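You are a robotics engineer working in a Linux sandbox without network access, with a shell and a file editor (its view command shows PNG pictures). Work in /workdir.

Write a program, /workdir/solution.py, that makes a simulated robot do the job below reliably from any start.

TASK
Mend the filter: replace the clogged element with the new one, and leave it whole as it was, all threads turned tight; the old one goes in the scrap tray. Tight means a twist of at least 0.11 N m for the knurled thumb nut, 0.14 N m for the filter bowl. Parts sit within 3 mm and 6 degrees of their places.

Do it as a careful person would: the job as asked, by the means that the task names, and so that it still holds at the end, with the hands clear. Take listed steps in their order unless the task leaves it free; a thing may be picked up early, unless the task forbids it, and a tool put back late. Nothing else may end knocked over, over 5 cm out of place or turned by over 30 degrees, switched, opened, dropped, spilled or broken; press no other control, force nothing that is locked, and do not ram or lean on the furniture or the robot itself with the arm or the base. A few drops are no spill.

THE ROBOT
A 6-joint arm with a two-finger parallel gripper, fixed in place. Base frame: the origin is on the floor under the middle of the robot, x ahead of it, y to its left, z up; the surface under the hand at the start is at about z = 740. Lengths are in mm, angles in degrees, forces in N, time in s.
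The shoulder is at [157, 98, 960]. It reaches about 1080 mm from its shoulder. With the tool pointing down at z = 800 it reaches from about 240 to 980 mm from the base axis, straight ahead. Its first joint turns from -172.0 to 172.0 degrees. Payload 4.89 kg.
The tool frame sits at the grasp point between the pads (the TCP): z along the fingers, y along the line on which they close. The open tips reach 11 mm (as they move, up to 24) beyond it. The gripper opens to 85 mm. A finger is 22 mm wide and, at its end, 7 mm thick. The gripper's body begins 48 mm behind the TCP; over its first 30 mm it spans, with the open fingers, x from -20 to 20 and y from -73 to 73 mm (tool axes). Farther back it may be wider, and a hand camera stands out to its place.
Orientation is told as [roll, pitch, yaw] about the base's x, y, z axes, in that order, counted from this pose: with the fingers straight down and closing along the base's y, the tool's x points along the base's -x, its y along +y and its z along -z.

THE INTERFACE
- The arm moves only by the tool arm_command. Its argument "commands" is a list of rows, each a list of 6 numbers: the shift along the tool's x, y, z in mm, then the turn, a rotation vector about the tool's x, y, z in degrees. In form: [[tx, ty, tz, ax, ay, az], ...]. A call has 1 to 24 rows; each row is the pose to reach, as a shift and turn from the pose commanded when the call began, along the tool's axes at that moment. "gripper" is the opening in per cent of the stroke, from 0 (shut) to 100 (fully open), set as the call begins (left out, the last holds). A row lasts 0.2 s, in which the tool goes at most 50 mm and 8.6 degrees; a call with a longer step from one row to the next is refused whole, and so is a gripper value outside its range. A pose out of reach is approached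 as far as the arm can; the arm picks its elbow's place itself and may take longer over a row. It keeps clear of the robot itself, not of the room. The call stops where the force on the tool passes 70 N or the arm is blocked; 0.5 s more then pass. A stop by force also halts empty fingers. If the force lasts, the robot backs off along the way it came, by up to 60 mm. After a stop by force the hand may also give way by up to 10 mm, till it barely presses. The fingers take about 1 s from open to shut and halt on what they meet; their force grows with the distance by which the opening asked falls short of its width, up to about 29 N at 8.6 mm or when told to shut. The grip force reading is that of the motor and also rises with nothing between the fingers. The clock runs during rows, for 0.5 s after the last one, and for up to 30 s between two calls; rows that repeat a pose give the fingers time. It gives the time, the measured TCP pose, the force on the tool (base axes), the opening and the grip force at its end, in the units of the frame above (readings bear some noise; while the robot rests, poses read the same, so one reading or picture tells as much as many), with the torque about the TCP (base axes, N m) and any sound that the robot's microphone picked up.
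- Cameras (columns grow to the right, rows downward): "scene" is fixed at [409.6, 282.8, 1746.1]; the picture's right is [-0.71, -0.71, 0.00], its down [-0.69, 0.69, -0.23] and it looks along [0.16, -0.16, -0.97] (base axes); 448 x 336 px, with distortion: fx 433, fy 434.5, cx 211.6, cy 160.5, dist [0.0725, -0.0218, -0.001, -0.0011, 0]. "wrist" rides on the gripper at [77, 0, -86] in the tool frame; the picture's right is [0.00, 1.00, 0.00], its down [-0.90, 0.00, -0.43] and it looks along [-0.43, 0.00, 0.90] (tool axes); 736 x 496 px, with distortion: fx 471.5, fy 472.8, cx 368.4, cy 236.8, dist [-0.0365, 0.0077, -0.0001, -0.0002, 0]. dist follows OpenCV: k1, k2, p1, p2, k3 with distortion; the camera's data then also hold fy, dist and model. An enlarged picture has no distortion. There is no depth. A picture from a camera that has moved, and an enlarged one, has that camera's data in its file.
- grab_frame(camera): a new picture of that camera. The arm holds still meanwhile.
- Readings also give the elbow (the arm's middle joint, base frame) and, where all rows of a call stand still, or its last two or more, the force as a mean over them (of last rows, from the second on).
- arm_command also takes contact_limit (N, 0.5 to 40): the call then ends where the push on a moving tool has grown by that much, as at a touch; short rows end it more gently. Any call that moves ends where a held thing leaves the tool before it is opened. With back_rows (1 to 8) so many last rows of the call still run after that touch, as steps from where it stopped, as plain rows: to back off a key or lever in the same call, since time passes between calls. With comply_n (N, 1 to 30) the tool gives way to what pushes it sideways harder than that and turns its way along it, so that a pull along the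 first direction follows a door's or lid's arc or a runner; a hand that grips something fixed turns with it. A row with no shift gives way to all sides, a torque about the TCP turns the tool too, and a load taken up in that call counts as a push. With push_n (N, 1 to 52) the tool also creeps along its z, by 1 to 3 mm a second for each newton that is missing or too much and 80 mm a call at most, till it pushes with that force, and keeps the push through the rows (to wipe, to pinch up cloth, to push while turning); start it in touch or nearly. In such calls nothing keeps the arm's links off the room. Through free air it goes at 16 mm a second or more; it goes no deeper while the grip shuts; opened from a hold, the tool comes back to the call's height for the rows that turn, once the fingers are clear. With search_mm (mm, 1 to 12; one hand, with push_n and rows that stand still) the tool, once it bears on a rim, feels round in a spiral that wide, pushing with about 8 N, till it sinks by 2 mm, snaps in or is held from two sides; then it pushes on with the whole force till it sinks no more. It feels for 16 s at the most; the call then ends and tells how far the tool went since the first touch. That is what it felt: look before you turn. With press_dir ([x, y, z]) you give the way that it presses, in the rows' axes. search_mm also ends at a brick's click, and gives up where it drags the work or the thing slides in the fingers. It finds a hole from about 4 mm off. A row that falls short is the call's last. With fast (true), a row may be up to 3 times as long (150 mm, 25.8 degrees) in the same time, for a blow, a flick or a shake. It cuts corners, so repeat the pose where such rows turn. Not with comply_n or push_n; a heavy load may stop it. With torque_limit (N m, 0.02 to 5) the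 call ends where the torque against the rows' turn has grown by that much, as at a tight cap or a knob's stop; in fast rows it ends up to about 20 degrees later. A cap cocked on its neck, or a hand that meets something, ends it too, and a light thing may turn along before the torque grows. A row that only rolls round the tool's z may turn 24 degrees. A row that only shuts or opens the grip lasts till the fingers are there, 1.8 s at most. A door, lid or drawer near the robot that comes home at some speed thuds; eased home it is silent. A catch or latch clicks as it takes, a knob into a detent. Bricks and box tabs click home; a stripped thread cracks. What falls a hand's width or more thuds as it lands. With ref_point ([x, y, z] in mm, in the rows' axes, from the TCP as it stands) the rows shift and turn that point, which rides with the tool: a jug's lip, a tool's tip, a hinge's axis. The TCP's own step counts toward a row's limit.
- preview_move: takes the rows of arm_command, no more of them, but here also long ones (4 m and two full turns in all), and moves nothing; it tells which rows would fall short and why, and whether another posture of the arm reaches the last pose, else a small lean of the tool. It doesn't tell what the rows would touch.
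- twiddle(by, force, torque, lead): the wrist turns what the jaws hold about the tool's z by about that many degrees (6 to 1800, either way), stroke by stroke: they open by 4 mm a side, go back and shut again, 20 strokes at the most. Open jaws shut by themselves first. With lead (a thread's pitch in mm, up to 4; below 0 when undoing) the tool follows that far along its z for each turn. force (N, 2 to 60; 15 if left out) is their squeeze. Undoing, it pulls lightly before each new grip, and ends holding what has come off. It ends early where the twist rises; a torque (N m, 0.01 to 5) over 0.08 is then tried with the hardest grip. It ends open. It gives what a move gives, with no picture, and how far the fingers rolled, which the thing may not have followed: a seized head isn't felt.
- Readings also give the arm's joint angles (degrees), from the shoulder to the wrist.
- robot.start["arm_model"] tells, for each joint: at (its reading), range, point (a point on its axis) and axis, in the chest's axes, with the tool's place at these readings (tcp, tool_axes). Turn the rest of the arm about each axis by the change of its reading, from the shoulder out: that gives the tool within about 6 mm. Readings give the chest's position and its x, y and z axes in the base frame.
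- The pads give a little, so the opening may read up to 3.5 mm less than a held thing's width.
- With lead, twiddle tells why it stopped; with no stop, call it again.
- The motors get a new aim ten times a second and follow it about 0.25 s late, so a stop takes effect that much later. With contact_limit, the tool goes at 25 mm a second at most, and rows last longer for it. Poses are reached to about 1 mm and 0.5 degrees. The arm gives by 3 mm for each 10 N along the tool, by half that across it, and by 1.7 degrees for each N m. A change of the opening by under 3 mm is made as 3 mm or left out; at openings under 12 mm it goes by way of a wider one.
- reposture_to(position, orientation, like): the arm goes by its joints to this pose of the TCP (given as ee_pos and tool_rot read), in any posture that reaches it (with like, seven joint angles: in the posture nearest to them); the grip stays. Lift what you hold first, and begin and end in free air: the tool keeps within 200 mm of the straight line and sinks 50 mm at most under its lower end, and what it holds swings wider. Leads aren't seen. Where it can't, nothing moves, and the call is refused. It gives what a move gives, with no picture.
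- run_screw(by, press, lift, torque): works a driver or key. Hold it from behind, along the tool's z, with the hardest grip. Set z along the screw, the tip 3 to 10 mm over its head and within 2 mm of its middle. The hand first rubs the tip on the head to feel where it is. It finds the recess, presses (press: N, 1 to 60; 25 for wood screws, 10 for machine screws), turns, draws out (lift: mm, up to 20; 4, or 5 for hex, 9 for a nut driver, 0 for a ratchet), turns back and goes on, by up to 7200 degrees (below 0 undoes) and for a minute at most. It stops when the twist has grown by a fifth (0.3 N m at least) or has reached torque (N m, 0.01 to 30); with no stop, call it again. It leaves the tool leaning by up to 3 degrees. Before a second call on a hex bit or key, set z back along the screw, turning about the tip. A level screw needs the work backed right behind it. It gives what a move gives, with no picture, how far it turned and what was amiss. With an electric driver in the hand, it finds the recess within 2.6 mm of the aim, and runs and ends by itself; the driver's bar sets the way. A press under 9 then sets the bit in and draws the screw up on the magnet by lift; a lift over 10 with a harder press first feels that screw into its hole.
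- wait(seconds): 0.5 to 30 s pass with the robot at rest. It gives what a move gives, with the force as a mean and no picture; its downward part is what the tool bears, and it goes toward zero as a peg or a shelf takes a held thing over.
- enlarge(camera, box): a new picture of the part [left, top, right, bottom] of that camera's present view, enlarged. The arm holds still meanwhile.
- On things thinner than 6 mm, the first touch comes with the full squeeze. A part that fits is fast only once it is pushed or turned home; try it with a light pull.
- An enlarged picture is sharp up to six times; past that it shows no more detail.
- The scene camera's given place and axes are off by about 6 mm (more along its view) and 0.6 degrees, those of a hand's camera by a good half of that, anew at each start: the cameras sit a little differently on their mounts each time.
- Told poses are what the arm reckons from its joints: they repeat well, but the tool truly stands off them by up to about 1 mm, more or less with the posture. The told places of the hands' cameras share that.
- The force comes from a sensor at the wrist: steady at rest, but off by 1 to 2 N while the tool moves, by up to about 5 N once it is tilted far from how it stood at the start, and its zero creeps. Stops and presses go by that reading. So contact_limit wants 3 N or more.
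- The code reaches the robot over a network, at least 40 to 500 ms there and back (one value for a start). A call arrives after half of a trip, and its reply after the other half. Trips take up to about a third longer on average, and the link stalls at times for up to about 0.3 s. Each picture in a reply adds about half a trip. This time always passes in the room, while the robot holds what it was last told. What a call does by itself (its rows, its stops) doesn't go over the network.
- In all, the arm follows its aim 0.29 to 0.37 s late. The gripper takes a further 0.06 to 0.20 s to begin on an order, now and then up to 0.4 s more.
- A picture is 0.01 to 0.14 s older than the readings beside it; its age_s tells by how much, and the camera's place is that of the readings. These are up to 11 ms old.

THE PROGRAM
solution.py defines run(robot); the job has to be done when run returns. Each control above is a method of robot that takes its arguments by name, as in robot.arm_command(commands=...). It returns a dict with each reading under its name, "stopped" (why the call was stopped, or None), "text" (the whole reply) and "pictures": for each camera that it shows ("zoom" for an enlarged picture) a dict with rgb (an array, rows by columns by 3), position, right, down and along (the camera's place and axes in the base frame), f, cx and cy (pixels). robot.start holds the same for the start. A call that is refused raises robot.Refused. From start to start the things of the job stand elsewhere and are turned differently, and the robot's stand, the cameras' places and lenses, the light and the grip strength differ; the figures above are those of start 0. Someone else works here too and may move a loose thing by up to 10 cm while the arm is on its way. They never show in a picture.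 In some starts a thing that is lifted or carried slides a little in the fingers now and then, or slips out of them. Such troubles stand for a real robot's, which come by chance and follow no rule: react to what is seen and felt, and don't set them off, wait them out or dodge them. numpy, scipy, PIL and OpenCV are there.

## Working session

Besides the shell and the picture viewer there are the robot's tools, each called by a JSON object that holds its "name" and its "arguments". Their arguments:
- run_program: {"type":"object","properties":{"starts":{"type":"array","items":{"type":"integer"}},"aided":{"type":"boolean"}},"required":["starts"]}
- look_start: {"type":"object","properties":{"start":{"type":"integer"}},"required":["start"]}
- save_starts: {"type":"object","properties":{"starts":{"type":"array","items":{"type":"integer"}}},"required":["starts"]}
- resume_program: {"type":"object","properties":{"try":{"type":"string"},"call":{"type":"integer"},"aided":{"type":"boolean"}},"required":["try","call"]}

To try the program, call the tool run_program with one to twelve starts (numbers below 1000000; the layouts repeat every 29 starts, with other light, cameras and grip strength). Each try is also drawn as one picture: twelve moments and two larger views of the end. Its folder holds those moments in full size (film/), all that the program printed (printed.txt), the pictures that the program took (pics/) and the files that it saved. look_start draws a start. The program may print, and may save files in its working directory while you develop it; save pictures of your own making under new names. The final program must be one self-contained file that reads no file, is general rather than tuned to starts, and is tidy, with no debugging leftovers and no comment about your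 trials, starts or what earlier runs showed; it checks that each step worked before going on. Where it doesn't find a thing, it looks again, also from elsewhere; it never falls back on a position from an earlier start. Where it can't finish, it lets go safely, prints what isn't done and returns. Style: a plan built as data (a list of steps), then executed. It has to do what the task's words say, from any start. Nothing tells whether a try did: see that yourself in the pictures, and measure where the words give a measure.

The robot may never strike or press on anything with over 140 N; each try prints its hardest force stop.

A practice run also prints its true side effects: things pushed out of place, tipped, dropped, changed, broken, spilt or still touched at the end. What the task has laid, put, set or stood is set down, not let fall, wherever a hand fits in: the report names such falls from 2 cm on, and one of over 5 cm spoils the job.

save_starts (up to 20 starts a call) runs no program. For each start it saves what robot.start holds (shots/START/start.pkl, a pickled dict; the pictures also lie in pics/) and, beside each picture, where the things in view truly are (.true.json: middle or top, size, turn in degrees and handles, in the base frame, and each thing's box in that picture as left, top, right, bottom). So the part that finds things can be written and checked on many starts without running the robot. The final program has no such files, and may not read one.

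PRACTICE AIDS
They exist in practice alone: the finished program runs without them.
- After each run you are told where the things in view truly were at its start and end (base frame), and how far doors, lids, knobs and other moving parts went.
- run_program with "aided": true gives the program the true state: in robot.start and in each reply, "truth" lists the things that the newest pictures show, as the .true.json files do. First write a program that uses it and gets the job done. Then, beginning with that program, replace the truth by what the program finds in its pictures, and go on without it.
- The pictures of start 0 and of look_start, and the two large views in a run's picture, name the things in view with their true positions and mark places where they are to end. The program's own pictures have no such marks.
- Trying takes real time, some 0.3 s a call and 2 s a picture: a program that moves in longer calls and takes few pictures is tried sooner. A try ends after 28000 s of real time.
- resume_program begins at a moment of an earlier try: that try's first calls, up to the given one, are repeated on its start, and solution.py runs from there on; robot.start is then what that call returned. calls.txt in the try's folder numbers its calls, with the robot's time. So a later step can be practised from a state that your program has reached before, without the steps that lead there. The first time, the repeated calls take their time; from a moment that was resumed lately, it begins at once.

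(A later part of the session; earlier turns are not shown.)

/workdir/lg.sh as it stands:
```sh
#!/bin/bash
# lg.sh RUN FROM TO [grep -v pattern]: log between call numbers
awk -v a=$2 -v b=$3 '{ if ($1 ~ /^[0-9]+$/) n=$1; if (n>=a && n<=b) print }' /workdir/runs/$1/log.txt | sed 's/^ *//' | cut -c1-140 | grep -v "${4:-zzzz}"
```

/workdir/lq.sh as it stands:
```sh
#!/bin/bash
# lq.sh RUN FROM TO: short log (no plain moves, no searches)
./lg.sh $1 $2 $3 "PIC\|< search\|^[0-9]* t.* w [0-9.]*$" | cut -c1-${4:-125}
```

{"name": "run_program", "arguments": {"starts": [136,137,138,139,140,141,142,143,144,145,146,147], "aided": true}}

```text
start 136: the program ran to its end; ended at 852 s after 375 calls; force stops 0; side effects: none; picture: runs/029_start136/film.png
truly, at the start (base frame, mm): filter head middle [611.0, 185.0, 796.0], turned -63.0 degrees; new element middle [673.0, 457.0, 773.0], turned -114.0 degrees; filter bowl middle [611.0, 185.0, 833.0], turned -63.0 degrees; bowl guard middle [611.0, 185.0, 828.0], turned -63.0 degrees; clogged element middle [611.0, 185.0, 815.0], turned -63.0 degrees; scrap tray top [687.0, 19.0, 744.0], turned -95.0 degrees; scrap tray middle [687.0, 19.0, 752.0], turned -95.0 degrees
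truly, at the end (base frame, mm): filter head middle [611.0, 185.0, 796.0], turned -63.0 degrees; knurled thumb nut middle [611.0, 185.0, 851.0], turned 58.0 degrees; filter bowl middle [611.0, 185.0, 833.0], turned -175.0 degrees; bowl guard middle [611.0, 185.0, 828.0], turned -67.0 degrees; clogged element middle [687.0, 19.0, 763.0], turned -64.0 degrees; scrap tray top [687.0, 19.0, 744.0], turned -95.0 degrees; scrap tray middle [687.0, 19.0, 752.0], turned -95.0 degrees
DROP thumb nut 128 from 72
unscrew the thumb nut: it slipped out of the fingers
unscrew the thumb nut: the thumb nut is no longer where it was
screw the thumb nut tight: it slipped out of the fingers
The filter is mended.

start 137: the program ran to its end; ended at 1026 s after 521 calls; force stops 0; side effects: filter element on the floor; picture: runs/029_start137/film.png
truly, at the start (base frame, mm): filter head middle [689.0, 236.0, 796.0], turned -87.0 degrees; new element middle [627.0, 518.0, 754.0], turned 64.0 degrees; baffle disc middle [689.0, 236.0, 839.0], turned -87.0 degrees; filter bowl middle [689.0, 236.0, 833.0], turned -87.0 degrees; bowl guard middle [689.0, 236.0, 828.0], turned -87.0 degrees; clogged element middle [689.0, 236.0, 815.0], turned -87.0 degrees; filter service board middle [725.0, 467.0, 747.0], turned -120.0 degrees
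truly, at the end (base frame, mm): filter head middle [689.0, 236.0, 796.0], turned -87.0 degrees; baffle disc middle [759.0, 446.0, 757.0], turned -164.0 degrees; knurled thumb nut middle [728.0, 391.0, 758.0], turned -177.0 degrees; filter bowl middle [732.0, 519.0, 801.0], turned -35.0 degrees; bowl guard middle [793.0, 508.0, 794.0], turned -87.0 degrees; clogged element middle [697.0, 68.0, 763.0], turned 56.0 degrees; scrap tray top [697.0, 69.0, 744.0], turned -82.0 degrees; scrap tray middle [697.0, 69.0, 752.0], turned -82.0 degrees
DROP clogged element 166 from 74
put the clogged element in the scrap tray: it slipped out of the fingers
DROP new element 226 from 75
fit the new element: it slipped out of the fingers
fit the new element: the new element is no longer where it was
fit the new element: the new element is no longer where it was
fit the new element: the new element is not where it seemed to be
fit the new element: the new element cannot be got at
fit the new element: the new element is not where it seemed to be
fit the new element: the new element is not where it seemed to be
Not done: fit the new element; fit the baffle; screw the thumb nut tight; screw the bowl tight; push the guard home; take the hand away

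start 138: the program ran to its end; ended at 714 s after 342 calls; force stops 0; side effects: none; picture: runs/029_start138/film.png
truly, at the start (base frame, mm): filter head middle [699.0, 305.0, 796.0], turned -134.0 degrees; new element middle [666.0, 567.0, 773.0], turned 111.0 degrees; baffle disc middle [699.0, 305.0, 839.0], turned -134.0 degrees; filter bowl middle [699.0, 305.0, 833.0], turned -134.0 degrees; bowl guard middle [699.0, 305.0, 828.0], turned -134.0 degrees; clogged element middle [699.0, 305.0, 815.0], turned -134.0 degrees; scrap tray top [684.0, 139.0, 744.0], turned -107.0 degrees; scrap tray middle [684.0, 139.0, 752.0], turned -107.0 degrees; air filter leaflet middle [955.0, 293.0, 873.0], turned -85.0 degrees
truly, at the end (base frame, mm): filter head middle [699.0, 305.0, 796.0], turned -134.0 degrees; new element middle [699.0, 305.0, 815.0], turned 151.0 degrees; filter bowl middle [699.0, 305.0, 833.0], turned 115.0 degrees; bowl guard middle [699.0, 305.0, 828.0], turned -134.0 degrees; clogged element middle [683.0, 138.0, 763.0], turned -134.0 degrees; scrap tray top [684.0, 139.0, 744.0], turned -107.0 degrees; scrap tray middle [684.0, 139.0, 752.0], turned -107.0 degrees
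DROP thumb nut 225 from 128
screw the thumb nut tight: it slipped out of the fingers
The filter is mended.

start 139: the program ran to its end; ended at 876 s after 400 calls; force stops 0; side effects: none; picture: runs/029_start139/film.png
truly, at the start (base frame, mm): filter head middle [694.0, 282.0, 796.0], turned -108.0 degrees; new element middle [663.0, 442.0, 773.0], turned -162.0 degrees; filter bowl middle [694.0, 282.0, 833.0], turned -108.0 degrees; bowl guard middle [694.0, 282.0, 828.0], turned -108.0 degrees; clogged element middle [694.0, 282.0, 815.0], turned -108.0 degrees; scrap tray top [728.0, 99.0, 744.0], turned -82.0 degrees; scrap tray middle [728.0, 99.0, 752.0], turned -82.0 degrees
truly, at the end (base frame, mm): filter head middle [693.0, 283.0, 796.0], turned -108.0 degrees; new element middle [694.0, 282.0, 815.0], turned 147.0 degrees; filter bowl middle [693.0, 283.0, 833.0], turned 136.0 degrees; bowl guard middle [693.0, 283.0, 828.0], turned 140.0 degrees; clogged element middle [728.0, 99.0, 763.0], turned -109.0 degrees; scrap tray top [728.0, 99.0, 744.0], turned -82.0 degrees; scrap tray middle [728.0, 99.0, 752.0], turned -82.0 degrees
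DROP thumb nut 128 from 144
unscrew the thumb nut: it slipped out of the fingers
screw the thumb nut tight: it slipped out of the fingers
DROP bowl guard 367 from 75
push the guard home: it slipped out of the fingers
The filter is mended.

start 140: the program ran to its end; ended at 2002 s after 888 calls; force stops 0; side effects: none; picture: runs/029_start140/film.png
truly, at the start (base frame, mm): filter head middle [812.0, 264.0, 796.0], turned -106.0 degrees; new element middle [646.0, 403.0, 754.0], turned 87.0 degrees; baffle disc middle [812.0, 264.0, 839.0], turned -106.0 degrees; filter bowl middle [812.0, 264.0, 833.0], turned -106.0 degrees; bowl guard middle [812.0, 264.0, 828.0], turned -106.0 degrees; clogged element middle [812.0, 264.0, 815.0], turned -106.0 degrees; scrap tray top [713.0, 100.0, 744.0], turned -91.0 degrees; filter service board middle [778.0, 489.0, 747.0], turned -95.0 degrees
truly, at the end (base frame, mm): filter head middle [813.0, 263.0, 796.0], turned 104.0 degrees; new element middle [813.0, 263.0, 815.0], turned 33.0 degrees; baffle disc middle [812.0, 264.0, 839.0], turned 104.0 degrees; knurled thumb nut middle [813.0, 263.0, 851.0], turned -59.0 degrees; filter bowl middle [820.0, 337.0, 785.0], turned -161.0 degrees; bowl guard middle [739.0, 497.0, 796.0], turned -112.0 degrees; clogged element middle [687.0, 75.0, 763.0], turned 108.0 degrees; scrap tray top [713.0, 103.0, 744.0], turned -91.0 degrees; scrap tray middle [713.0, 103.0, 752.0], turned -91.0 degrees
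pull off the guard: it slipped out of the fingers
DROP filter bowl 95 from 151
unscrew the bowl: it slipped out of the fingers
unscrew the bowl: the arm was stopped on its way
unscrew the bowl: the arm was stopped on its way
unscrew the bowl: the filter bowl cannot be kept in sight
DROP new element 456 from 99
fit the new element: it slipped out of the fingers
DROP baffle 494 from 52
fit the baffle: it slipped out of the fingers
DROP filter bowl 578 from 78
screw the bowl tight: it slipped out of the fingers
screw the bowl tight: the filter bowl is not where it seemed to be
screw the bowl tight: the hand met something on its way to the filter bowl
screw the bowl tight: the hand met something on its way to the filter bowl
screw the bowl tight: the fingers did not close squarely on the filter bowl
screw the bowl tight: the filter bowl cannot be got at
screw the bowl tight: the filter bowl is not where it seemed to be
Not done: screw the bowl tight; push the guard home; take the hand away

start 141: the program ran to its end; ended at 969 s after 428 calls; force stops 0; side effects: none; picture: runs/029_start141/film.png
truly, at the start (base frame, mm): filter head middle [715.0, 136.0, 796.0], turned -117.0 degrees; new element middle [782.0, 388.0, 773.0], turned 44.0 degrees; filter bowl middle [715.0, 136.0, 833.0], turned -117.0 degrees; bowl guard middle [715.0, 136.0, 828.0], turned -117.0 degrees; clogged element middle [715.0, 136.0, 815.0], turned -117.0 degrees; scrap tray top [796.0, -26.0, 744.0], turned -80.0 degrees
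truly, at the end (base frame, mm): filter head middle [714.0, 137.0, 796.0], turned -116.0 degrees; new element middle [714.0, 137.0, 815.0], turned 64.0 degrees; knurled thumb nut middle [714.0, 137.0, 851.0], turned -29.0 degrees; filter bowl middle [714.0, 137.0, 833.0], turned 130.0 degrees; bowl guard middle [714.0, 137.0, 828.0], turned -116.0 degrees; clogged element middle [796.0, -26.0, 763.0], turned -73.0 degrees; scrap tray top [796.0, -26.0, 744.0], turned -80.0 degrees; scrap tray middle [796.0, -26.0, 752.0], turned -80.0 degrees
DROP new element 26 from 50
stand the new element ready: it slipped out of the fingers
DROP clogged element 187 from 98
put the clogged element in the scrap tray: it slipped out of the fingers
DROP baffle 247 from 124
fit the baffle: it slipped out of the fingers
fit the baffle: the baffle has slid in the fingers
DROP thumb nut 310 from 65
screw the thumb nut tight: it slipped out of the fingers
The filter is mended.

start 142: the program ran to its end; ended at 813 s after 375 calls; force stops 0; side effects: none; picture: runs/029_start142/film.png
truly, at the start (base frame, mm): filter head middle [668.0, 283.0, 796.0], turned -63.0 degrees; new element middle [761.0, 517.0, 773.0], turned -156.0 degrees; filter bowl middle [668.0, 283.0, 833.0], turned -63.0 degrees; bowl guard middle [668.0, 283.0, 828.0], turned -63.0 degrees; clogged element middle [668.0, 283.0, 815.0], turned -63.0 degrees; scrap tray top [746.0, 112.0, 744.0], turned -61.0 degrees; scrap tray middle [746.0, 112.0, 752.0], turned -61.0 degrees
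truly, at the end (base frame, mm): filter head middle [668.0, 282.0, 796.0], turned -63.0 degrees; new element middle [667.0, 282.0, 815.0], turned 173.0 degrees; filter bowl middle [668.0, 282.0, 833.0], turned -174.0 degrees; bowl guard middle [668.0, 282.0, 828.0], turned 33.0 degrees; clogged element middle [745.0, 112.0, 763.0], turned -63.0 degrees; scrap tray top [746.0, 113.0, 744.0], turned -61.0 degrees; scrap tray middle [746.0, 113.0, 752.0], turned -61.0 degrees
DROP bowl guard 43 from 82
pull off the guard: it slipped out of the fingers
The filter is mended.

start 143: the program ran to its end; ended at 1493 s after 713 calls; force stops 0; side effects: filter guard on the floor; picture: runs/029_start143/film.png
truly, at the start (base frame, mm): filter head middle [723.0, 251.0, 796.0], turned -131.0 degrees; new element middle [749.0, 506.0, 773.0], turned -16.0 degrees; filter bowl middle [723.0, 251.0, 833.0], turned -131.0 degrees; bowl guard middle [723.0, 251.0, 828.0], turned -131.0 degrees; clogged element middle [723.0, 251.0, 815.0], turned -131.0 degrees; scrap tray top [690.0, 95.0, 744.0], turned -90.0 degrees; scrap tray middle [690.0, 95.0, 752.0], turned -90.0 degrees
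truly, at the end (base frame, mm): filter head middle [723.0, 251.0, 796.0], turned -131.0 degrees; new element middle [709.0, 444.0, 768.0], turned 11.0 degrees; baffle disc middle [723.0, 251.0, 839.0], turned -131.0 degrees; knurled thumb nut middle [723.0, 251.0, 851.0], turned -131.0 degrees; filter bowl middle [723.0, 251.0, 833.0], turned -131.0 degrees; clogged element middle [723.0, 251.0, 815.0], turned -131.0 degrees; scrap tray top [690.0, 95.0, 744.0], turned -90.0 degrees; scrap tray middle [690.0, 95.0, 752.0], turned -90.0 degrees
DROP bowl guard 42 from 91
pull off the guard: it slipped out of the fingers
pull off the guard: the bowl guard cannot be kept in sight
pull off the guard: the bowl guard is nowhere to be seen
pull off the guard: the bowl guard cannot be kept in sight
pull off the guard: the bowl guard is nowhere to be seen
pull off the guard: the bowl guard cannot be kept in sight
pull off the guard: the bowl guard is nowhere to be seen
Not done: pull off the guard; unscrew the bowl; unscrew the thumb nut; lift off the baffle; put the clogged element in the scrap tray; fit the new element; fit the baffle; screw the thumb nut tight; screw the bowl tight; push the guard home; take the hand away

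start 144: the program ran to its end; ended at 1508 s after 740 calls; force stops 0; side effects: filter bowl on the floor; picture: runs/029_start144/film.png
truly, at the start (base frame, mm): filter head middle [750.0, 185.0, 796.0], turned -112.0 degrees; new element middle [784.0, 389.0, 773.0], turned 151.0 degrees; filter bowl middle [750.0, 185.0, 833.0], turned -112.0 degrees; bowl guard middle [750.0, 185.0, 828.0], turned -112.0 degrees; clogged element middle [750.0, 185.0, 815.0], turned -112.0 degrees; scrap tray top [758.0, 11.0, 744.0], turned -110.0 degrees; scrap tray middle [758.0, 11.0, 752.0], turned -110.0 degrees
truly, at the end (base frame, mm): filter head middle [749.0, 185.0, 796.0], turned -113.0 degrees; new element middle [749.0, 184.0, 815.0], turned -179.0 degrees; baffle disc middle [749.0, 185.0, 839.0], turned -114.0 degrees; knurled thumb nut middle [749.0, 185.0, 851.0], turned -17.0 degrees; filter bowl middle [245.0, 835.0, 25.0], turned 108.0 degrees; bowl guard middle [762.0, 541.0, 794.0], turned -112.0 degrees; clogged element middle [758.0, 10.0, 763.0], turned -42.0 degrees; scrap tray top [758.0, 11.0, 744.0], turned -110.0 degrees; scrap tray middle [758.0, 11.0, 752.0], turned -110.0 degrees
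DROP thumb nut 128 from 145
unscrew the thumb nut: it slipped out of the fingers
DROP clogged element 186 from 59
put the clogged element in the scrap tray: it slipped out of the fingers
put the clogged element in the scrap tray: it slipped out of the fingers
DROP new element 254 from 55
fit the new element: it slipped out of the fingers
DROP thumb nut 312 from 43
screw the thumb nut tight: it slipped out of the fingers
screw the bowl tight: the filter bowl meets something above its place
screw the bowl tight: the filter bowl did not catch its thread
screw the bowl tight: it slipped out of the fingers
screw the bowl tight: the fingers did not close squarely on the filter bowl
screw the bowl tight: the hand met something on its way to the filter bowl
screw the bowl tight: the filter bowl is not where it seemed to be
screw the bowl tight: the filter bowl is not where it seemed to be
Not done: screw the bowl tight; push the guard home; take the hand away

start 145: the program ran to its end; ended at 1457 s after 724 calls; force stops 0; side effects: filter bowl on the floor; picture: runs/029_start145/film.png
truly, at the start (base frame, mm): filter head middle [686.0, 140.0, 796.0], turned -121.0 degrees; new element middle [534.0, 428.0, 773.0], turned -107.0 degrees; filter bowl middle [686.0, 140.0, 833.0], turned -121.0 degrees; bowl guard middle [686.0, 140.0, 828.0], turned -121.0 degrees; scrap tray top [549.0, -48.0, 744.0], turned -78.0 degrees; scrap tray middle [549.0, -48.0, 752.0], turned -78.0 degrees
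truly, at the end (base frame, mm): filter head middle [691.0, 142.0, 796.0], turned -124.0 degrees; new element middle [690.0, 142.0, 815.0], turned -15.0 degrees; baffle disc middle [690.0, 142.0, 839.0], turned -145.0 degrees; knurled thumb nut middle [691.0, 142.0, 851.0], turned -52.0 degrees; filter bowl middle [555.0, 417.0, 25.0], turned -126.0 degrees; bowl guard middle [626.0, 494.0, 794.0], turned -122.0 degrees; clogged element middle [549.0, -48.0, 763.0], turned 72.0 degrees; scrap tray top [550.0, -48.0, 744.0], turned -78.0 degrees; scrap tray middle [550.0, -48.0, 752.0], turned -78.0 degrees
DROP bowl guard 43 from 75
pull off the guard: it slipped out of the fingers
DROP clogged element 184 from 139
put the clogged element in the scrap tray: it slipped out of the fingers
DROP new element 226 from 107
fit the new element: it slipped out of the fingers
fit the new element: it slipped out of the fingers
DROP baffle 280 from 124
fit the baffle: it slipped out of the fingers
DROP filter bowl 363 from 106
screw the bowl tight: it slipped out of the fingers
screw the bowl tight: the hand met something on its way to the filter bowl
screw the bowl tight: the filter bowl cannot be got at
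screw the bowl tight: the filter bowl is nowhere to be seen
screw the bowl tight: the filter bowl is nowhere to be seen
screw the bowl tight: the fingers did not close squarely on the filter bowl
screw the bowl tight: the filter bowl is nowhere to be seen
Not done: screw the bowl tight; push the guard home; take the hand away

start 146: the program ran to its end; ended at 663 s after 343 calls; force stops 0; side effects: filter guard on the floor; picture: runs/029_start146/film.png
truly, at the start (base frame, mm): filter head middle [707.0, 168.0, 796.0], turned -80.0 degrees; new element middle [733.0, 416.0, 773.0], turned 15.0 degrees; filter bowl middle [707.0, 168.0, 833.0], turned -80.0 degrees; bowl guard middle [707.0, 168.0, 828.0], turned -80.0 degrees; clogged element middle [707.0, 168.0, 815.0], turned -80.0 degrees; scrap tray top [710.0, -13.0, 744.0], turned -128.0 degrees; scrap tray middle [710.0, -13.0, 752.0], turned -128.0 degrees; filter service board middle [727.0, 439.0, 747.0], turned -63.0 degrees
truly, at the end (base frame, mm): filter head middle [707.0, 168.0, 796.0], turned -80.0 degrees; new element middle [722.0, 362.0, 771.0], turned 15.0 degrees; baffle disc middle [707.0, 168.0, 839.0], turned -80.0 degrees; knurled thumb nut middle [707.0, 168.0, 851.0], turned -80.0 degrees; filter bowl middle [707.0, 168.0, 833.0], turned -80.0 degrees; clogged element middle [707.0, 168.0, 815.0], turned -80.0 degrees; scrap tray top [710.0, -13.0, 744.0], turned -128.0 degrees; scrap tray middle [710.0, -13.0, 752.0], turned -128.0 degrees
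DROP bowl guard 42 from 82
pull off the guard: it slipped out of the fingers
pull off the guard: the fingers did not close squarely on the bowl guard
pull off the guard: the bowl guard is nowhere to be seen
pull off the guard: the hand met something on its way to the bowl guard
pull off the guard: the hand met something on its way to the bowl guard
pull off the guard: the hand met something on its way to the bowl guard
pull off the guard: the hand met something on its way to the bowl guard
Not done: pull off the guard; unscrew the bowl; unscrew the thumb nut; lift off the baffle; put the clogged element in the scrap tray; fit the new element; fit the baffle; screw the thumb nut tight; screw the bowl tight; push the guard home; take the hand away

start 147: the program ran to its end; ended at 798 s after 339 calls; force stops 0; side effects: none; picture: runs/029_start147/film.png
truly, at the start (base frame, mm): filter head middle [670.0, 170.0, 796.0], turned -71.0 degrees; new element middle [671.0, 434.0, 773.0], turned 131.0 degrees; bowl guard middle [670.0, 170.0, 828.0], turned -71.0 degrees; scrap tray top [614.0, -1.0, 744.0], turned -92.0 degrees; scrap tray middle [614.0, -1.0, 752.0], turned -92.0 degrees
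truly, at the end (base frame, mm): filter head middle [670.0, 168.0, 796.0], turned -71.0 degrees; knurled thumb nut middle [670.0, 168.0, 851.0], turned -2.0 degrees; filter bowl middle [670.0, 168.0, 833.0], turned 176.0 degrees; bowl guard middle [670.0, 168.0, 828.0], turned -70.0 degrees; clogged element middle [612.0, 0.0, 763.0], turned -71.0 degrees; scrap tray top [614.0, -1.0, 744.0], turned -92.0 degrees; scrap tray middle [614.0, -1.0, 752.0], turned -92.0 degrees
stand the new element ready: the new element is no longer where it was
DROP filter bowl 263 from 78
screw the bowl tight: it slipped out of the fingers
The filter is mended.
```

```bash
cd /workdir; cat dev/slips.py; python dev/slips.py 029 | cut -c1-190
```

```text
import glob,re,sys
for f in sorted(sum((glob.glob(f'/workdir/runs/{r}_*/log.txt') for r in sys.argv[1:]),[])):
    L=open(f).read().split('\n')
    for i,l in enumerate(L):
        if re.match(r'\s*> recover it slipped',l):
            forced=any('#### DROP' in x for x in L[max(0,i-16):i])
            name=l.split('fingers ')[1]
            key={'thumb nut':'knurled','baffle':'baffle'}.get(name,name)
            calls=[j for j in range(i) if re.match(r'\s*\d+ t\d+',L[j])]
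            tr=[x.strip() for x in L[calls[-1]-3:i+8] if 'TRUE' in x and key in x]
            print(f.split('/')[-2],'FORCED' if forced else 'natural',name,'|',' '.join(L[calls[-2]].split()[:5]),'->',' '.join(L[calls[-1]].split()[1:5]),re.findall(r'stopped in row \d+',L[calls[-1]]),'|',tr[-1].split(key)[-1] if tr else None)
029_start136 FORCED thumb nut | 129 t289 649.6 268.9 839.0 -> t290 649.6 268.9 839.0 [] |  thumb nut 650 268 746 yaw -48 tilt 0
029_start136 natural thumb nut | 255 t540 715.7 415.4 804.6 -> t542 698.0 377.1 807.1 ['stopped in row 5'] |  thumb nut 709 402 760 yaw -43 tilt 0
029_start137 FORCED clogged element | 167 t333 691.4 166.1 852.4 -> t335 691.4 166.1 852.4 [] |  674 148 754 yaw -10 tilt 90
029_start137 FORCED new element | 227 t445 678.0 306.1 853.0 -> t446 678.0 306.1 853.0 [] |  -394 518 14 yaw -7 tilt 90
029_start138 FORCED thumb nut | 226 t448 662.0 615.9 895.5 -> t449 662.0 615.9 895.5 [] |  thumb nut 662 616 844 yaw 115 tilt 0
029_start139 FORCED thumb nut | 129 t276 694.0 289.1 910.4 -> t278 694.0 289.1 910.4 [] |  thumb nut 648 388 746 yaw -161 tilt 0
029_start139 natural thumb nut | 253 t517 707.6 439.7 804.4 -> t522 699.9 341.5 872.7 ['stopped in row 18'] |  thumb nut 710 379 746 yaw 7 tilt 180
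029_start139 FORCED bowl guard | 368 t806 702.6 399.5 879.1 -> t808 702.6 399.5 879.1 [] |  704 399 796 yaw -112 tilt 0
029_start140 natural bowl guard | 46 t96 738.6 496.1 878.2 -> t99 738.8 496.8 861.7 ['stopped in row 3'] |  739 500 796 yaw -112 tilt 0
029_start140 FORCED filter bowl | 96 t194 811.9 269.7 956.5 -> t195 811.9 269.7 956.5 [] |  815 290 870 yaw 131 tilt 39
029_start140 FORCED new element | 457 t987 731.9 425.2 877.3 -> t989 731.9 425.2 877.2 [] |  732 427 771 yaw 83 tilt 180
029_start140 FORCED baffle | 495 t1063 812.6 4.9 818.0 -> t1064 812.6 4.9 818.0 [] |  disc 814 6 745 yaw 103 tilt 0
029_start140 FORCED filter bowl | 579 t1272 812.8 379.7 884.0 -> t1274 812.7 379.7 884.0 [] |  811 339 786 yaw -150 tilt 56
029_start141 FORCED new element | 27 t55 780.4 346.8 828.2 -> t57 780.4 346.8 828.2 [] |  780 347 773 yaw 42 tilt 0
029_start141 FORCED clogged element | 188 t410 742.9 79.3 876.5 -> t412 742.9 79.3 876.5 [] |  742 80 773 yaw -113 tilt 0
029_start141 FORCED baffle | 248 t534 740.7 205.7 890.3 -> t536 740.7 205.7 890.3 [] |  disc 744 215 752 yaw -124 tilt 23
029_start141 FORCED thumb nut | 311 t667 791.6 261.2 831.6 -> t669 791.6 261.2 831.6 [] |  thumb nut 818 240 746 yaw -180 tilt 180
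029_start142 FORCED bowl guard | 44 t82 685.3 536.8 886.8 -> t84 685.3 536.8 886.9 [] |  725 554 782 yaw -72 tilt 91
029_start143 FORCED bowl guard | 43 t88 723.5 338.9 894.5 -> t90 723.4 338.9 894.5 [] |  175 367 28 yaw -94 tilt 90
029_start144 FORCED thumb nut | 129 t257 751.2 184.7 911.5 -> t259 751.2 184.7 911.5 [] |  thumb nut 750 185 857 yaw -39 tilt 0
029_start144 FORCED clogged element | 187 t367 756.3 54.3 836.7 -> t368 756.3 54.3 836.7 [] |  764 -24 758 yaw 90 tilt 90
029_start144 natural clogged element | 214 t416 772.4 -13.7 802.8 -> t419 757.0 -131.1 829.1 ['stopped in row 12'] |  796 -105 754 yaw -39 tilt 90
029_start144 FORCED new element | 255 t494 737.9 386.8 832.9 -> t495 737.9 386.8 832.9 [] |  739 387 771 yaw 152 tilt 0
029_start144 FORCED thumb nut | 313 t596 804.7 395.5 809.4 -> t597 804.7 395.5 809.4 [] |  thumb nut 807 396 760 yaw -172 tilt 0
029_start144 natural filter bowl | 432 t856 750.5 185.4 891.6 -> t861 731.4 317.0 884.4 ['stopped in row 18'] |  245 835 25 yaw 108 tilt 90
029_start145 FORCED bowl guard | 44 t81 631.7 464.2 879.0 -> t82 631.7 464.2 879.0 [] |  631 465 796 yaw -122 tilt 0
029_start145 FORCED clogged element | 185 t360 668.4 116.3 916.9 -> t362 668.5 116.3 916.9 [] |  612 -5 759 yaw 82 tilt 0
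029_start145 FORCED new element | 227 t435 646.6 202.3 884.8 -> t437 646.6 202.3 884.8 [] |  632 208 754 yaw -110 tilt 90
029_start145 natural new element | 244 t467 566.0 352.3 876.8 -> t469 566.5 352.2 853.1 ['stopped in row 2'] |  554 355 771 yaw -62 tilt 0
029_start145 FORCED baffle | 281 t540 661.3 267.4 890.3 -> t542 661.3 267.4 890.3 [] |  disc 661 267 745 yaw -145 tilt 0
029_start145 FORCED filter bowl | 364 t728 657.7 198.7 912.5 -> t730 657.7 198.7 912.6 [] |  555 417 25 yaw -126 tilt 90
029_start146 FORCED bowl guard | 43 t82 715.7 313.2 886.7 -> t84 715.7 313.2 886.8 [] |  1064 -196 28 yaw 59 tilt 90
029_start147 FORCED filter bowl | 264 t612 680.9 430.1 883.9 -> t614 680.9 430.1 884.0 [] |  680 431 801 yaw 6 tilt 0
```

```bash
cd /workdir; ./lq.sh 029_start140 96 235 118 | grep -v "sight [^f]\|best_grasp" | head -110
```

```text
TRUE filter bowl 815 290 870 yaw 131 tilt 39
SLID filter bowl [ -3.5 -20.3  86.5] tilt 39
! carry Slipped('it slipped out of the fingers')
! set_down Slipped('it slipped out of the fingers')
> recover it slipped out of the fingers filter bowl
> shows_fitted filter bowl 14
< sight filter head True [812.1 263.0 740.0 tilt 0 yaw -106] 0.79
< shows_fitted False
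> find filter bowl [812.1 269.6 752.0 tilt 0 yaw 0]
< sight filter bowl False [822.7 301.4 752.0 tilt 0 yaw -0] 0.13
< sight filter bowl False [822.7 301.4 752.0 tilt 0 yaw -0] 0.13
> pick_up filter bowl
< sight filter bowl False [822.7 301.4 752.0 tilt 0 yaw -0] 0.17
> find filter bowl [822.7 301.4 752.0 tilt 0 yaw -0]
< sight filter bowl False [700.1 476.9 838.3 tilt 0 yaw 0] 0.09
> find filter bowl [700.1 476.9 838.3 tilt 0 yaw 0]
< sight filter bowl True [791.5 262.6 740.0 tilt 0 yaw -0] 0.32
180 t382 791.5 268.1 910.9 r 0.9 -0.4 0.0 F -0.7 0.3 3.1 T 0.02 w 74.4 stopped in row 1: touch
TRUE filter bowl 814 289 870 yaw 130 tilt 37
! pick_up Trouble('the arm was stopped on its way')
> recover the arm was stopped on its way filter bowl
TRUE filter bowl 814 288 870 yaw 130 tilt 37
> shows_fitted filter bowl 14
< sight filter head True [812.3 263.0 740.0 tilt 0 yaw -106] 0.79
< shows_fitted False
> find filter bowl [790.5 262.9 740.3 tilt 1 yaw 0]
< sight filter bowl False [767.6 316.4 776.8 tilt 87 yaw -16] 0.38
< sight filter bowl False [767.6 316.4 776.8 tilt 87 yaw -16] 0.38
> pick_up filter bowl
< sight filter bowl True [768.3 319.8 776.8 tilt 85 yaw -16] 0.64
> drag filter bowl
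TRUE filter bowl 810 285 868 yaw 134 tilt 33
215 t454 795.9 306.6 920.4 r -0.9 -0.3 -70.5 F -3.9 -1.0 3.7 T -0.19 w 26.8 stopped in row 1: touch
TRUE filter bowl 809 284 868 yaw 134 tilt 32
! drag Trouble('the arm was stopped on its way')
! pick_up Trouble('the arm was stopped on its way')
> recover the arm was stopped on its way filter bowl
TRUE filter bowl 806 279 865 yaw 136 tilt 28
> find filter bowl [768.3 319.7 776.2 tilt 85 yaw -16]
```

```bash
cd /workdir; ./lg.sh 029_start144 385 433 "PIC\|< search" | cut -c1-125
```

```text
< measure_grasp filter bowl -0.05 -0.06 71.64 lean 0.10 match 0.68
386 t766 749.7 185.1 861.3 r 0.0 0.2 163.8 F -1.4 1.8 3.7 T 0.02 w 48.8 the tool went since the first touch: [-0.1, 0.0, 0.0]
387 t767 749.6 185.1 861.3 r 0.0 0.2 163.8 F -0.4 0.1 0.3 T 0.02 w 48.8 stopped in row 4: touch
< measure_grasp filter bowl -0.01 -0.06 71.68 lean 0.10 match 0.68
389 t768 749.6 185.1 861.3 r 0.0 0.2 163.8 F -0.6 0.5 0.7 T 0.03 w 48.8 stopped in row 3: touch
< measure_grasp filter bowl 0.02 -0.04 71.65 lean 0.09 match 0.68
391 t773 749.6 185.1 861.3 r 0.0 0.2 163.8 F -0.7 0.7 3.7 T 0.03 w 48.8 the tool went since the first touch: [0.0, 0.0, 0.0] 
392 t774 749.6 185.1 861.3 r 0.0 0.2 163.8 F -0.5 0.0 0.6 T 0.02 w 48.8 stopped in row 4: touch
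< measure_grasp filter bowl 0.03 -0.06 71.66 lean 0.09 match 0.67
394 t776 749.6 185.1 861.3 r 0.0 0.2 163.8 F -0.2 0.3 0.7 T 0.03 w 48.8 stopped in row 3: touch
< measure_grasp filter bowl 0.04 -0.05 71.65 lean 0.09 match 0.68
396 t780 749.6 185.1 861.3 r 0.0 0.2 163.8 F -1.2 -0.4 3.8 T 0.03 w 48.8 the tool went since the first touch: [0.0, 0.0, 0.0]
! offer Trouble('the filter bowl meets something above its place')
> recover the filter bowl meets something above its place filter bowl
397 t784 749.9 184.8 881.5 r -0.1 0.2 163.8 F -0.3 0.1 -0.1 T 0.01 w 48.8
TRUE filter bowl 750 185 857 yaw 127 tilt 0
> set_down .
> carry <711.9 452.0 849.7 y0 p0.1>
398 t789 723.9 367.3 884.9 r -0.2 0.2 52.2 F -0.2 -0.3 -0.4 T 0.03 w 48.8
TRUE filter bowl 724 366 860 yaw 15 tilt 0
399 t792 711.7 451.8 884.9 r 0.1 0.4 0.1 F -0.1 -0.3 -0.5 T 0.02 w 48.8
TRUE filter bowl 711 452 860 yaw -37 tilt 0
400 t794 711.8 451.8 849.8 r -0.1 -0.1 -0.3 F -0.1 0.4 -0.2 T 0.04 w 48.8
TRUE filter bowl 711 452 825 yaw -37 tilt 0
< measure_grasp filter bowl 0.02 -0.07 71.72 lean 0.09 match 0.79
402 t795 711.8 451.7 841.8 r -0.1 0.0 -0.3 F -0.1 0.2 0.3 T 0.04 w 48.8
TRUE filter bowl 711 452 817 yaw -37 tilt 0
403 t797 712.0 451.9 832.6 r -0.1 -0.1 0.2 F -0.4 0.3 0.3 T 0.04 w 48.8
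TRUE filter bowl 711 452 808 yaw -37 tilt 0
404 t799 711.8 451.9 825.4 r -0.1 0.0 0.2 F -0.2 0.1 1.0 T 0.03 w 48.8 stopped in row 11: touch
TRUE filter bowl 711 452 801 yaw -37 tilt 0
405 t800 711.8 451.9 825.4 r -0.1 0.0 0.2 F -0.3 -0.1 0.8 T 0.03 w 64.0
TRUE filter bowl 712 452 801 yaw -37 tilt 0
406 t803 712.0 451.6 916.8 r 0.5 0.2 0.2 F -0.5 0.4 -0.1 T 0.0 w 64.0
407 t804 711.8 451.9 916.7 r 0.1 0.0 -0.2 F -0.3 0.2 -0.2 T 0.01 w 64.0
< sight filter bowl True [712.4 451.4 753.5 tilt 0 yaw -164] 0.72
< sight bowl guard True [763.6 541.4 751.7 tilt 0 yaw -112] 0.67
> pick_up filter bowl
409 t805 712.8 451.2 917.6 r 0.1 0.0 -0.2 F -0.4 0.6 -0.1 T 0.01 w 84.7
< sight filter bowl True [712.4 451.6 753.4 tilt 0 yaw -164] 0.72
< sight bowl guard True [763.4 541.4 751.7 tilt 0 yaw -112] 0.76
< best_grasp <712.5 451.6 818.9 y0 p0.0> 10.00
411 t808 713.0 451.5 885.8 r 0.1 0.1 0.3 F -0.5 0.3 0.5 T 0.03 w 73.9
< sight filter bowl True [712.3 451.7 753.0 tilt 0 yaw -164] 0.74
413 t810 712.3 451.8 878.1 r 0.1 0.1 -0.2 F -0.5 0.2 0.7 T 0.03 w 64.0
414 t814 712.2 451.9 818.6 r 0.1 0.1 -0.2 F -0.6 0.0 0.4 T 0.03 w 64.0
415 t816 712.2 451.9 818.7 r 0.0 0.1 0.0 F -0.4 0.1 0.6 T 0.02 w 48.8
TRUE filter bowl 711 452 801 yaw -37 tilt 0
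416 t818 712.2 451.6 843.8 r 0.1 0.1 0.0 F -0.2 0.1 -1.0 T 0.01 w 48.8
TRUE filter bowl 711 452 826 yaw -37 tilt 0
HOLD filter bowl [ 1.2  0.4 17.8] tilt 0
> offer filter bowl .
> carry <749.9 185.1 941.6 y165 p0.2>
417 t824 741.5 245.6 957.2 r 0.2 0.7 127.6 F -0.7 -0.1 -0.2 T 0.0 w 48.8
TRUE filter bowl 742 245 933 yaw 91 tilt 1
SLID filter bowl [ 0.5 -0.1 24.2] tilt 1
418 t825 749.9 185.3 956.7 r -0.2 0.1 165.4 F -0.1 0.5 -0.8 T 0.01 w 48.8
TRUE filter bowl 751 185 933 yaw 128 tilt 0
419 t826 750.0 185.4 941.5 r -0.2 0.1 165.3 F -0.8 0.3 0.4 T 0.03 w 48.8
TRUE filter bowl 751 185 918 yaw 128 tilt 0
< measure_grasp filter bowl -0.20 -0.07 70.85 lean 0.16 match 0.76
< sight filter head True [750.6 184.6 740.0 tilt 0 yaw -112] 0.88
< sight clogged element True [758.0 10.9 744.9 tilt 0 yaw -20] 0.96
421 t828 750.6 184.2 935.3 r 0.3 0.1 164.3 F -0.3 0.4 -0.3 T 0.02 w 48.8
TRUE filter bowl 752 184 911 yaw 127 tilt 0
422 t833 750.9 184.7 875.2 r -0.2 0.2 164.3 F -0.3 0.3 0.3 T 0.04 w 48.8
TRUE filter bowl 752 184 851 yaw 127 tilt 0
423 t835 750.8 184.6 867.6 r -0.2 0.1 164.3 F -0.2 0.1 -0.2 T 0.02 w 48.8
TRUE filter bowl 752 184 844 yaw 127 tilt 0
424 t836 750.4 184.8 863.7 r 0.2 -0.1 164.3 F -1.3 0.8 0.0 T 0.02 w 48.8 stopped in row 7: touch
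TRUE filter bowl 751 185 840 yaw 127 tilt 0
< measure_grasp filter bowl -0.13 -0.08 70.82 lean 0.16 match 0.66
426 t838 750.4 184.6 863.5 r -0.1 -0.1 164.3 F -2.0 0.6 -0.6 T 0.0 w 48.8 stopped in row 4: touch
< offer None
> screw_on filter bowl
427 t839 750.2 184.7 863.5 r -0.1 0.1 164.3 F -1.0 0.6 -0.3 T 0.01 w 48.8
428 t845 750.5 185.1 862.1 r -0.1 -0.2 -15.2 F -0.3 0.5 -0.3 T 0.02 w 48.8
TRUE filter bowl 750 185 838 yaw -52 tilt 1
429 t849 750.2 184.9 861.4 r 0.4 0.1 -156.0 F -1.6 0.7 -0.5 T 0.02 w 48.8
TRUE filter bowl 751 185 838 yaw 167 tilt 1
430 t850 750.8 184.4 864.1 r 0.0 0.4 -155.9 F -1.4 0.3 -0.3 T 0.0 w 48.8
TRUE filter bowl 752 185 841 yaw 167 tilt 0
431 t853 750.2 185.5 871.6 r 0.1 0.4 -155.9 F 0.0 0.2 -0.2 T 0.01 w 48.8
TRUE filter bowl 751 186 848 yaw 167 tilt 0
! screw_on Trouble('the filter bowl did not catch its thread')
> recover the filter bowl did not catch its thread filter bowl
432 t856 750.5 185.4 891.6 r 0.1 0.4 -155.9 F -0.6 0.2 -0.7 T 0.0 w 48.8
TRUE filter bowl 752 185 868 yaw 167 tilt 0
> set_down .
> carry <711.8 452.1 848.8 y0 p0.2>
433 t861 731.4 317.0 884.4 r 0.0 0.2 -78.8 F -0.2 -0.1 0.2 T 0.02 w 11.7 stopped in row 18: the held thing left the tool
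TRUE filter bowl 645 287 765 yaw 159 tilt 90
SLID filter bowl [-13.1 -90.6 119.4] tilt 90
! carry Slipped('it slipped out of the fingers')
! set_down Slipped('it slipped out of the fingers')
> recover it slipped out of the fingers filter bowl
```

```bash
cd /workdir; ./lg.sh 029_start144 345 386 "PIC\|< search" | cut -c1-125; grep "TRUE filter head" runs/029_start144/log.txt;  grep "=====" runs/029_start144/log.txt | tail -2
```

```text
345 t668 750.5 185.0 875.1 r 0.0 0.1 -155.6 F -0.4 -0.1 0.1 T 0.04 w 22.0
TRUE knurled thumb nut 750 185 855 yaw 114 tilt 0
346 t672 750.7 185.0 875.5 r 0.1 0.2 164.2 F -0.5 0.4 0.1 T 0.02 w 31.2
347 t673 750.7 184.9 875.4 r 0.1 0.2 164.0 F -0.4 0.4 0.1 T 0.02 w 31.2
348 t679 750.7 185.0 874.6 r 0.0 0.1 -155.8 F 1.0 2.1 0.4 T 0.03 w 22.0
TRUE knurled thumb nut 750 185 854 yaw 154 tilt 0
349 t683 750.5 184.6 874.8 r 0.1 -0.1 164.5 F -0.5 0.0 -0.1 T 0.01 w 30.8
350 t684 750.5 184.6 874.9 r 0.0 -0.1 164.3 F -0.2 0.1 -0.2 T 0.01 w 30.8
351 t692 750.4 185.1 874.0 r 0.1 -0.1 -156.0 F -0.5 0.2 0.6 T 0.03 w 22.0
TRUE knurled thumb nut 750 185 853 yaw -167 tilt 0
352 t696 750.5 185.3 873.6 r 0.1 -0.1 164.4 F -0.3 0.3 -0.2 T 0.02 w 30.8
353 t697 750.5 185.2 873.7 r 0.0 -0.1 164.2 F -0.4 0.5 -0.2 T 0.01 w 30.8
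354 t704 750.5 185.0 872.9 r 0.0 -0.1 -155.6 F -0.4 -0.3 0.3 T 0.04 w 22.0
TRUE knurled thumb nut 750 185 852 yaw -126 tilt 0
355 t708 750.5 185.1 872.9 r -0.2 0.0 164.2 F -0.5 0.1 0.3 T 0.02 w 30.8
356 t709 750.9 184.0 872.8 r -0.2 0.0 164.0 F -0.2 0.0 0.3 T 0.02 w 30.8
357 t715 749.6 185.3 872.5 r -0.1 0.1 -20.1 F -3.7 1.3 0.4 T 0.04 w 22.0
TRUE new element 751 184 815 yaw -177 tilt 0
358 t717 750.2 185.4 872.2 r -0.1 0.3 -78.3 F -1.4 -0.5 0.2 T -0.06 w 22.0 stopped in row 10: the torque grew by the amount a
TRUE baffle disc 751 185 839 yaw -113 tilt 0
TRUE knurled thumb nut 750 185 851 yaw -6 tilt 0
> tighten thumb nut
359 t718 750.3 185.4 872.2 r -0.1 0.2 -78.1 F -0.4 -1.0 0.1 T -0.03 w 22.0
360 t719 750.3 185.4 872.2 r -0.2 0.2 -80.4 F 0.6 0.0 0.2 T 0.12 w 22.0
361 t720 750.3 185.4 872.2 r -0.2 0.2 -82.8 F 0.1 0.3 0.1 T 0.13 w 22.0
362 t721 750.3 185.4 872.2 r -0.2 0.2 -85.3 F -0.2 -0.1 0.2 T 0.15 w 22.0
363 t722 750.3 185.4 872.2 r -0.3 0.2 -87.6 F -0.3 0.0 0.3 T 0.19 w 22.0
364 t723 750.3 185.4 872.2 r -0.3 0.2 -88.2 F -0.4 0.1 0.2 T 0.02 w 36.1
365 t724 750.5 185.3 917.0 r 0.2 0.0 -88.2 F -0.7 0.1 -0.5 T 0.01 w 36.1
> shows_fitted thumb nut 2.50
366 t728 750.5 185.6 924.8 r 0.3 -0.1 0.0 F -0.4 0.5 -0.5 T 0.01 w 85.1
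< sight filter head True [750.5 184.7 740.0 tilt 0 yaw -113] 0.88
< sight clogged element True [756.8 11.7 745.0 tilt 0 yaw -20] 0.95
< shows_fitted True
===== screw the bowl tight at call 367 cpu 18 mount [-0.14 -0.03  1.53  0.2  -0.07  0.  ]
> pick_up filter bowl
368 t730 710.8 452.6 916.8 r 0.1 0.0 -0.1 F -0.3 -0.3 0.0 T 0.01 w 85.1
< sight filter bowl True [711.5 451.8 753.5 tilt 0 yaw -164] 0.71
< sight bowl guard True [763.2 541.0 751.6 tilt 0 yaw -112] 0.79
< best_grasp <711.7 451.8 818.9 y0 p0.0> 10.00
370 t733 711.6 452.1 885.5 r 0.1 0.0 -0.1 F -0.1 0.3 0.4 T 0.03 w 74.4
< sight filter bowl True [711.8 452.1 753.0 tilt 0 yaw -164] 0.73
372 t735 711.8 452.1 877.7 r 0.1 0.0 -0.1 F -0.5 0.0 0.4 T 0.03 w 64.5
373 t739 711.5 451.2 819.1 r 0.1 0.0 -0.1 F -0.3 0.2 0.6 T 0.03 w 64.5
374 t741 711.4 451.2 819.2 r -0.3 0.1 -0.1 F -0.7 0.2 0.4 T 0.03 w 48.8
TRUE filter bowl 711 451 801 yaw -38 tilt 0
375 t743 711.4 451.2 844.0 r -0.3 0.1 -0.1 F -0.5 0.5 -0.8 T 0.0 w 48.8
TRUE filter bowl 711 451 825 yaw -38 tilt 0
HOLD filter bowl [ 0.4 -0.1 19. ] tilt 0
> offer filter bowl .
> carry <750.5 184.6 941.9 y165 p0.1>
376 t748 742.9 244.8 955.9 r -0.1 -0.3 127.7 F -0.3 0.2 -0.9 T 0.01 w 48.8
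TRUE filter bowl 743 244 937 yaw 90 tilt 0
377 t750 751.4 184.7 955.9 r -0.1 0.2 165.3 F -0.5 0.7 -0.4 T 0.01 w 48.8
TRUE filter bowl 752 184 937 yaw 128 tilt 0
378 t751 750.4 185.0 941.9 r -0.1 0.2 165.3 F -0.5 0.3 0.2 T 0.03 w 48.8
TRUE filter bowl 751 185 923 yaw 128 tilt 0
< measure_grasp filter bowl -0.09 -0.13 65.50 lean 0.09 match 0.75
< sight filter head True [750.5 184.7 740.0 tilt 0 yaw -112] 0.89
< sight clogged element True [757.9 10.8 744.9 tilt 0 yaw -20] 0.96
380 t753 750.1 184.3 929.4 r -0.1 0.2 164.2 F -0.2 0.1 -0.1 T 0.03 w 48.8
TRUE filter bowl 751 184 905 yaw 127 tilt 1
SLID filter bowl [ 0.9  0.1 24.4] tilt 1
381 t758 750.5 184.5 870.3 r -0.1 0.2 164.3 F -0.3 0.2 0.3 T 0.03 w 48.8
TRUE filter bowl 751 184 846 yaw 127 tilt 1
382 t760 750.4 184.9 865.9 r 0.4 0.2 164.2 F -0.3 0.2 -0.4 T 0.01 w 48.8 stopped in row 3: touch
TRUE filter bowl 751 184 841 yaw 127 tilt 1
< measure_grasp filter bowl -0.07 -0.06 71.48 lean 0.09 match 0.65
384 t761 749.7 185.1 861.3 r 0.0 0.1 164.3 F -1.1 0.7 0.4 T 0.03 w 48.8 stopped in row 2: touch
TRUE baffle disc 751 184 839 yaw -113 tilt 0
TRUE filter bowl 750 185 837 yaw 127 tilt 0
< measure_grasp filter bowl -0.05 -0.06 71.64 lean 0.10 match 0.68
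386 t766 749.7 185.1 861.3 r 0.0 0.2 163.8 F -1.4 1.8 3.7 T 0.02 w 48.8 the tool went since the first touch: [-0.1, 0.0, 0.0]
       TRUE filter head 750 185 796 yaw -112 tilt 0
        TRUE filter head 749 185 796 yaw -113 tilt 0
 ===== screw the bowl tight at call 367 cpu 18 mount [-0.14 -0.03  1.53  0.2  -0.07  0.  ]
 ===== let go safely at call 738 cpu 113 mount [-0.14 -0.03  1.53  0.2  -0.07  0.  ]
```

```bash
cd /workdir; grep -n "TRUE filter head" runs/029_start140/log.txt | head -30; grep -n "=====\|^ *!" runs/029_start140/log.txt | cut -c1-100 | head -30
```

```text
1:       TRUE filter head 812 264 796 yaw -106 tilt 0
631:         TRUE filter head 813 264 796 yaw 104 tilt 0
686:         TRUE filter head 813 263 796 yaw 104 tilt 0
8: ===== look over the bench at call 0 cpu 0 mount [0. 0. 0. 0. 0. 0.]
22: ===== measure the filter at call 4 cpu 3 mount [0. 0. 0. 0. 0. 0.]
35: ===== stand the new element ready at call 13 cpu 4 mount [ 0.71 -3.96 -8.49  0.25 -0.03  0.08]
79: ===== pull off the guard at call 36 cpu 6 mount [ 0.71 -3.96 -8.49  0.25 -0.03  0.08]
104:  ! set_down Slipped('it slipped out of the fingers')
155: ===== unscrew the bowl at call 72 cpu 7 mount [ 0.71 -3.96 -8.49  0.25 -0.03  0.08]
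201:   ! carry Slipped('it slipped out of the fingers')
202:  ! set_down Slipped('it slipped out of the fingers')
347:  ! pick_up Trouble('the arm was stopped on its way')
416:   ! drag Trouble('the arm was stopped on its way')
417:  ! pick_up Trouble('the arm was stopped on its way')
602:  ! pick_up Trouble('the filter bowl cannot be kept in sight')
666: ===== unscrew the thumb nut at call 355 cpu 88 mount [ 0.71 -3.96 -8.49  0.25 -0.03  0.08]
756: ===== lift off the baffle at call 407 cpu 90 mount [ 0.71 -3.96 -8.49  0.25 -0.03  0.08]
797: ===== put the clogged element in the scrap tray at call 426 cpu 91 mount [ 0.71 -3.96 -8.49  0.
840: ===== fit the new element at call 446 cpu 92 mount [ 0.71 -3.96 -8.49  0.25 -0.03  0.08]
868:   ! carry Slipped('it slipped out of the fingers')
869:  ! offer Slipped('it slipped out of the fingers')
931: ===== fit the baffle at call 485 cpu 94 mount [ 0.71 -3.96 -8.49  0.25 -0.03  0.08]
957:   ! carry Slipped('it slipped out of the fingers')
958:  ! offer Slipped('it slipped out of the fingers')
1013: ===== screw the thumb nut tight at call 520 cpu 96 mount [ 0.71 -3.96 -8.49  0.25 -0.03  0.08]
1101: ===== screw the bowl tight at call 569 cpu 98 mount [ 0.71 -3.96 -8.49  0.25 -0.03  0.08]
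1126:   ! carry Slipped('it slipped out of the fingers')
1127:  ! offer Slipped('it slipped out of the fingers')
1178:   ! drag Trouble('the filter bowl is not where it seemed to be')
1179:  ! pick_up Trouble('the filter bowl is not where it seemed to be')
1238:  ! pick_up Trouble('the hand met something on its way to the filter bowl')
1285:  ! pick_up Trouble('the hand met something on its way to the filter bowl')
1457:  ! pick_up Trouble('the fingers did not close squarely on the filter bowl')
```

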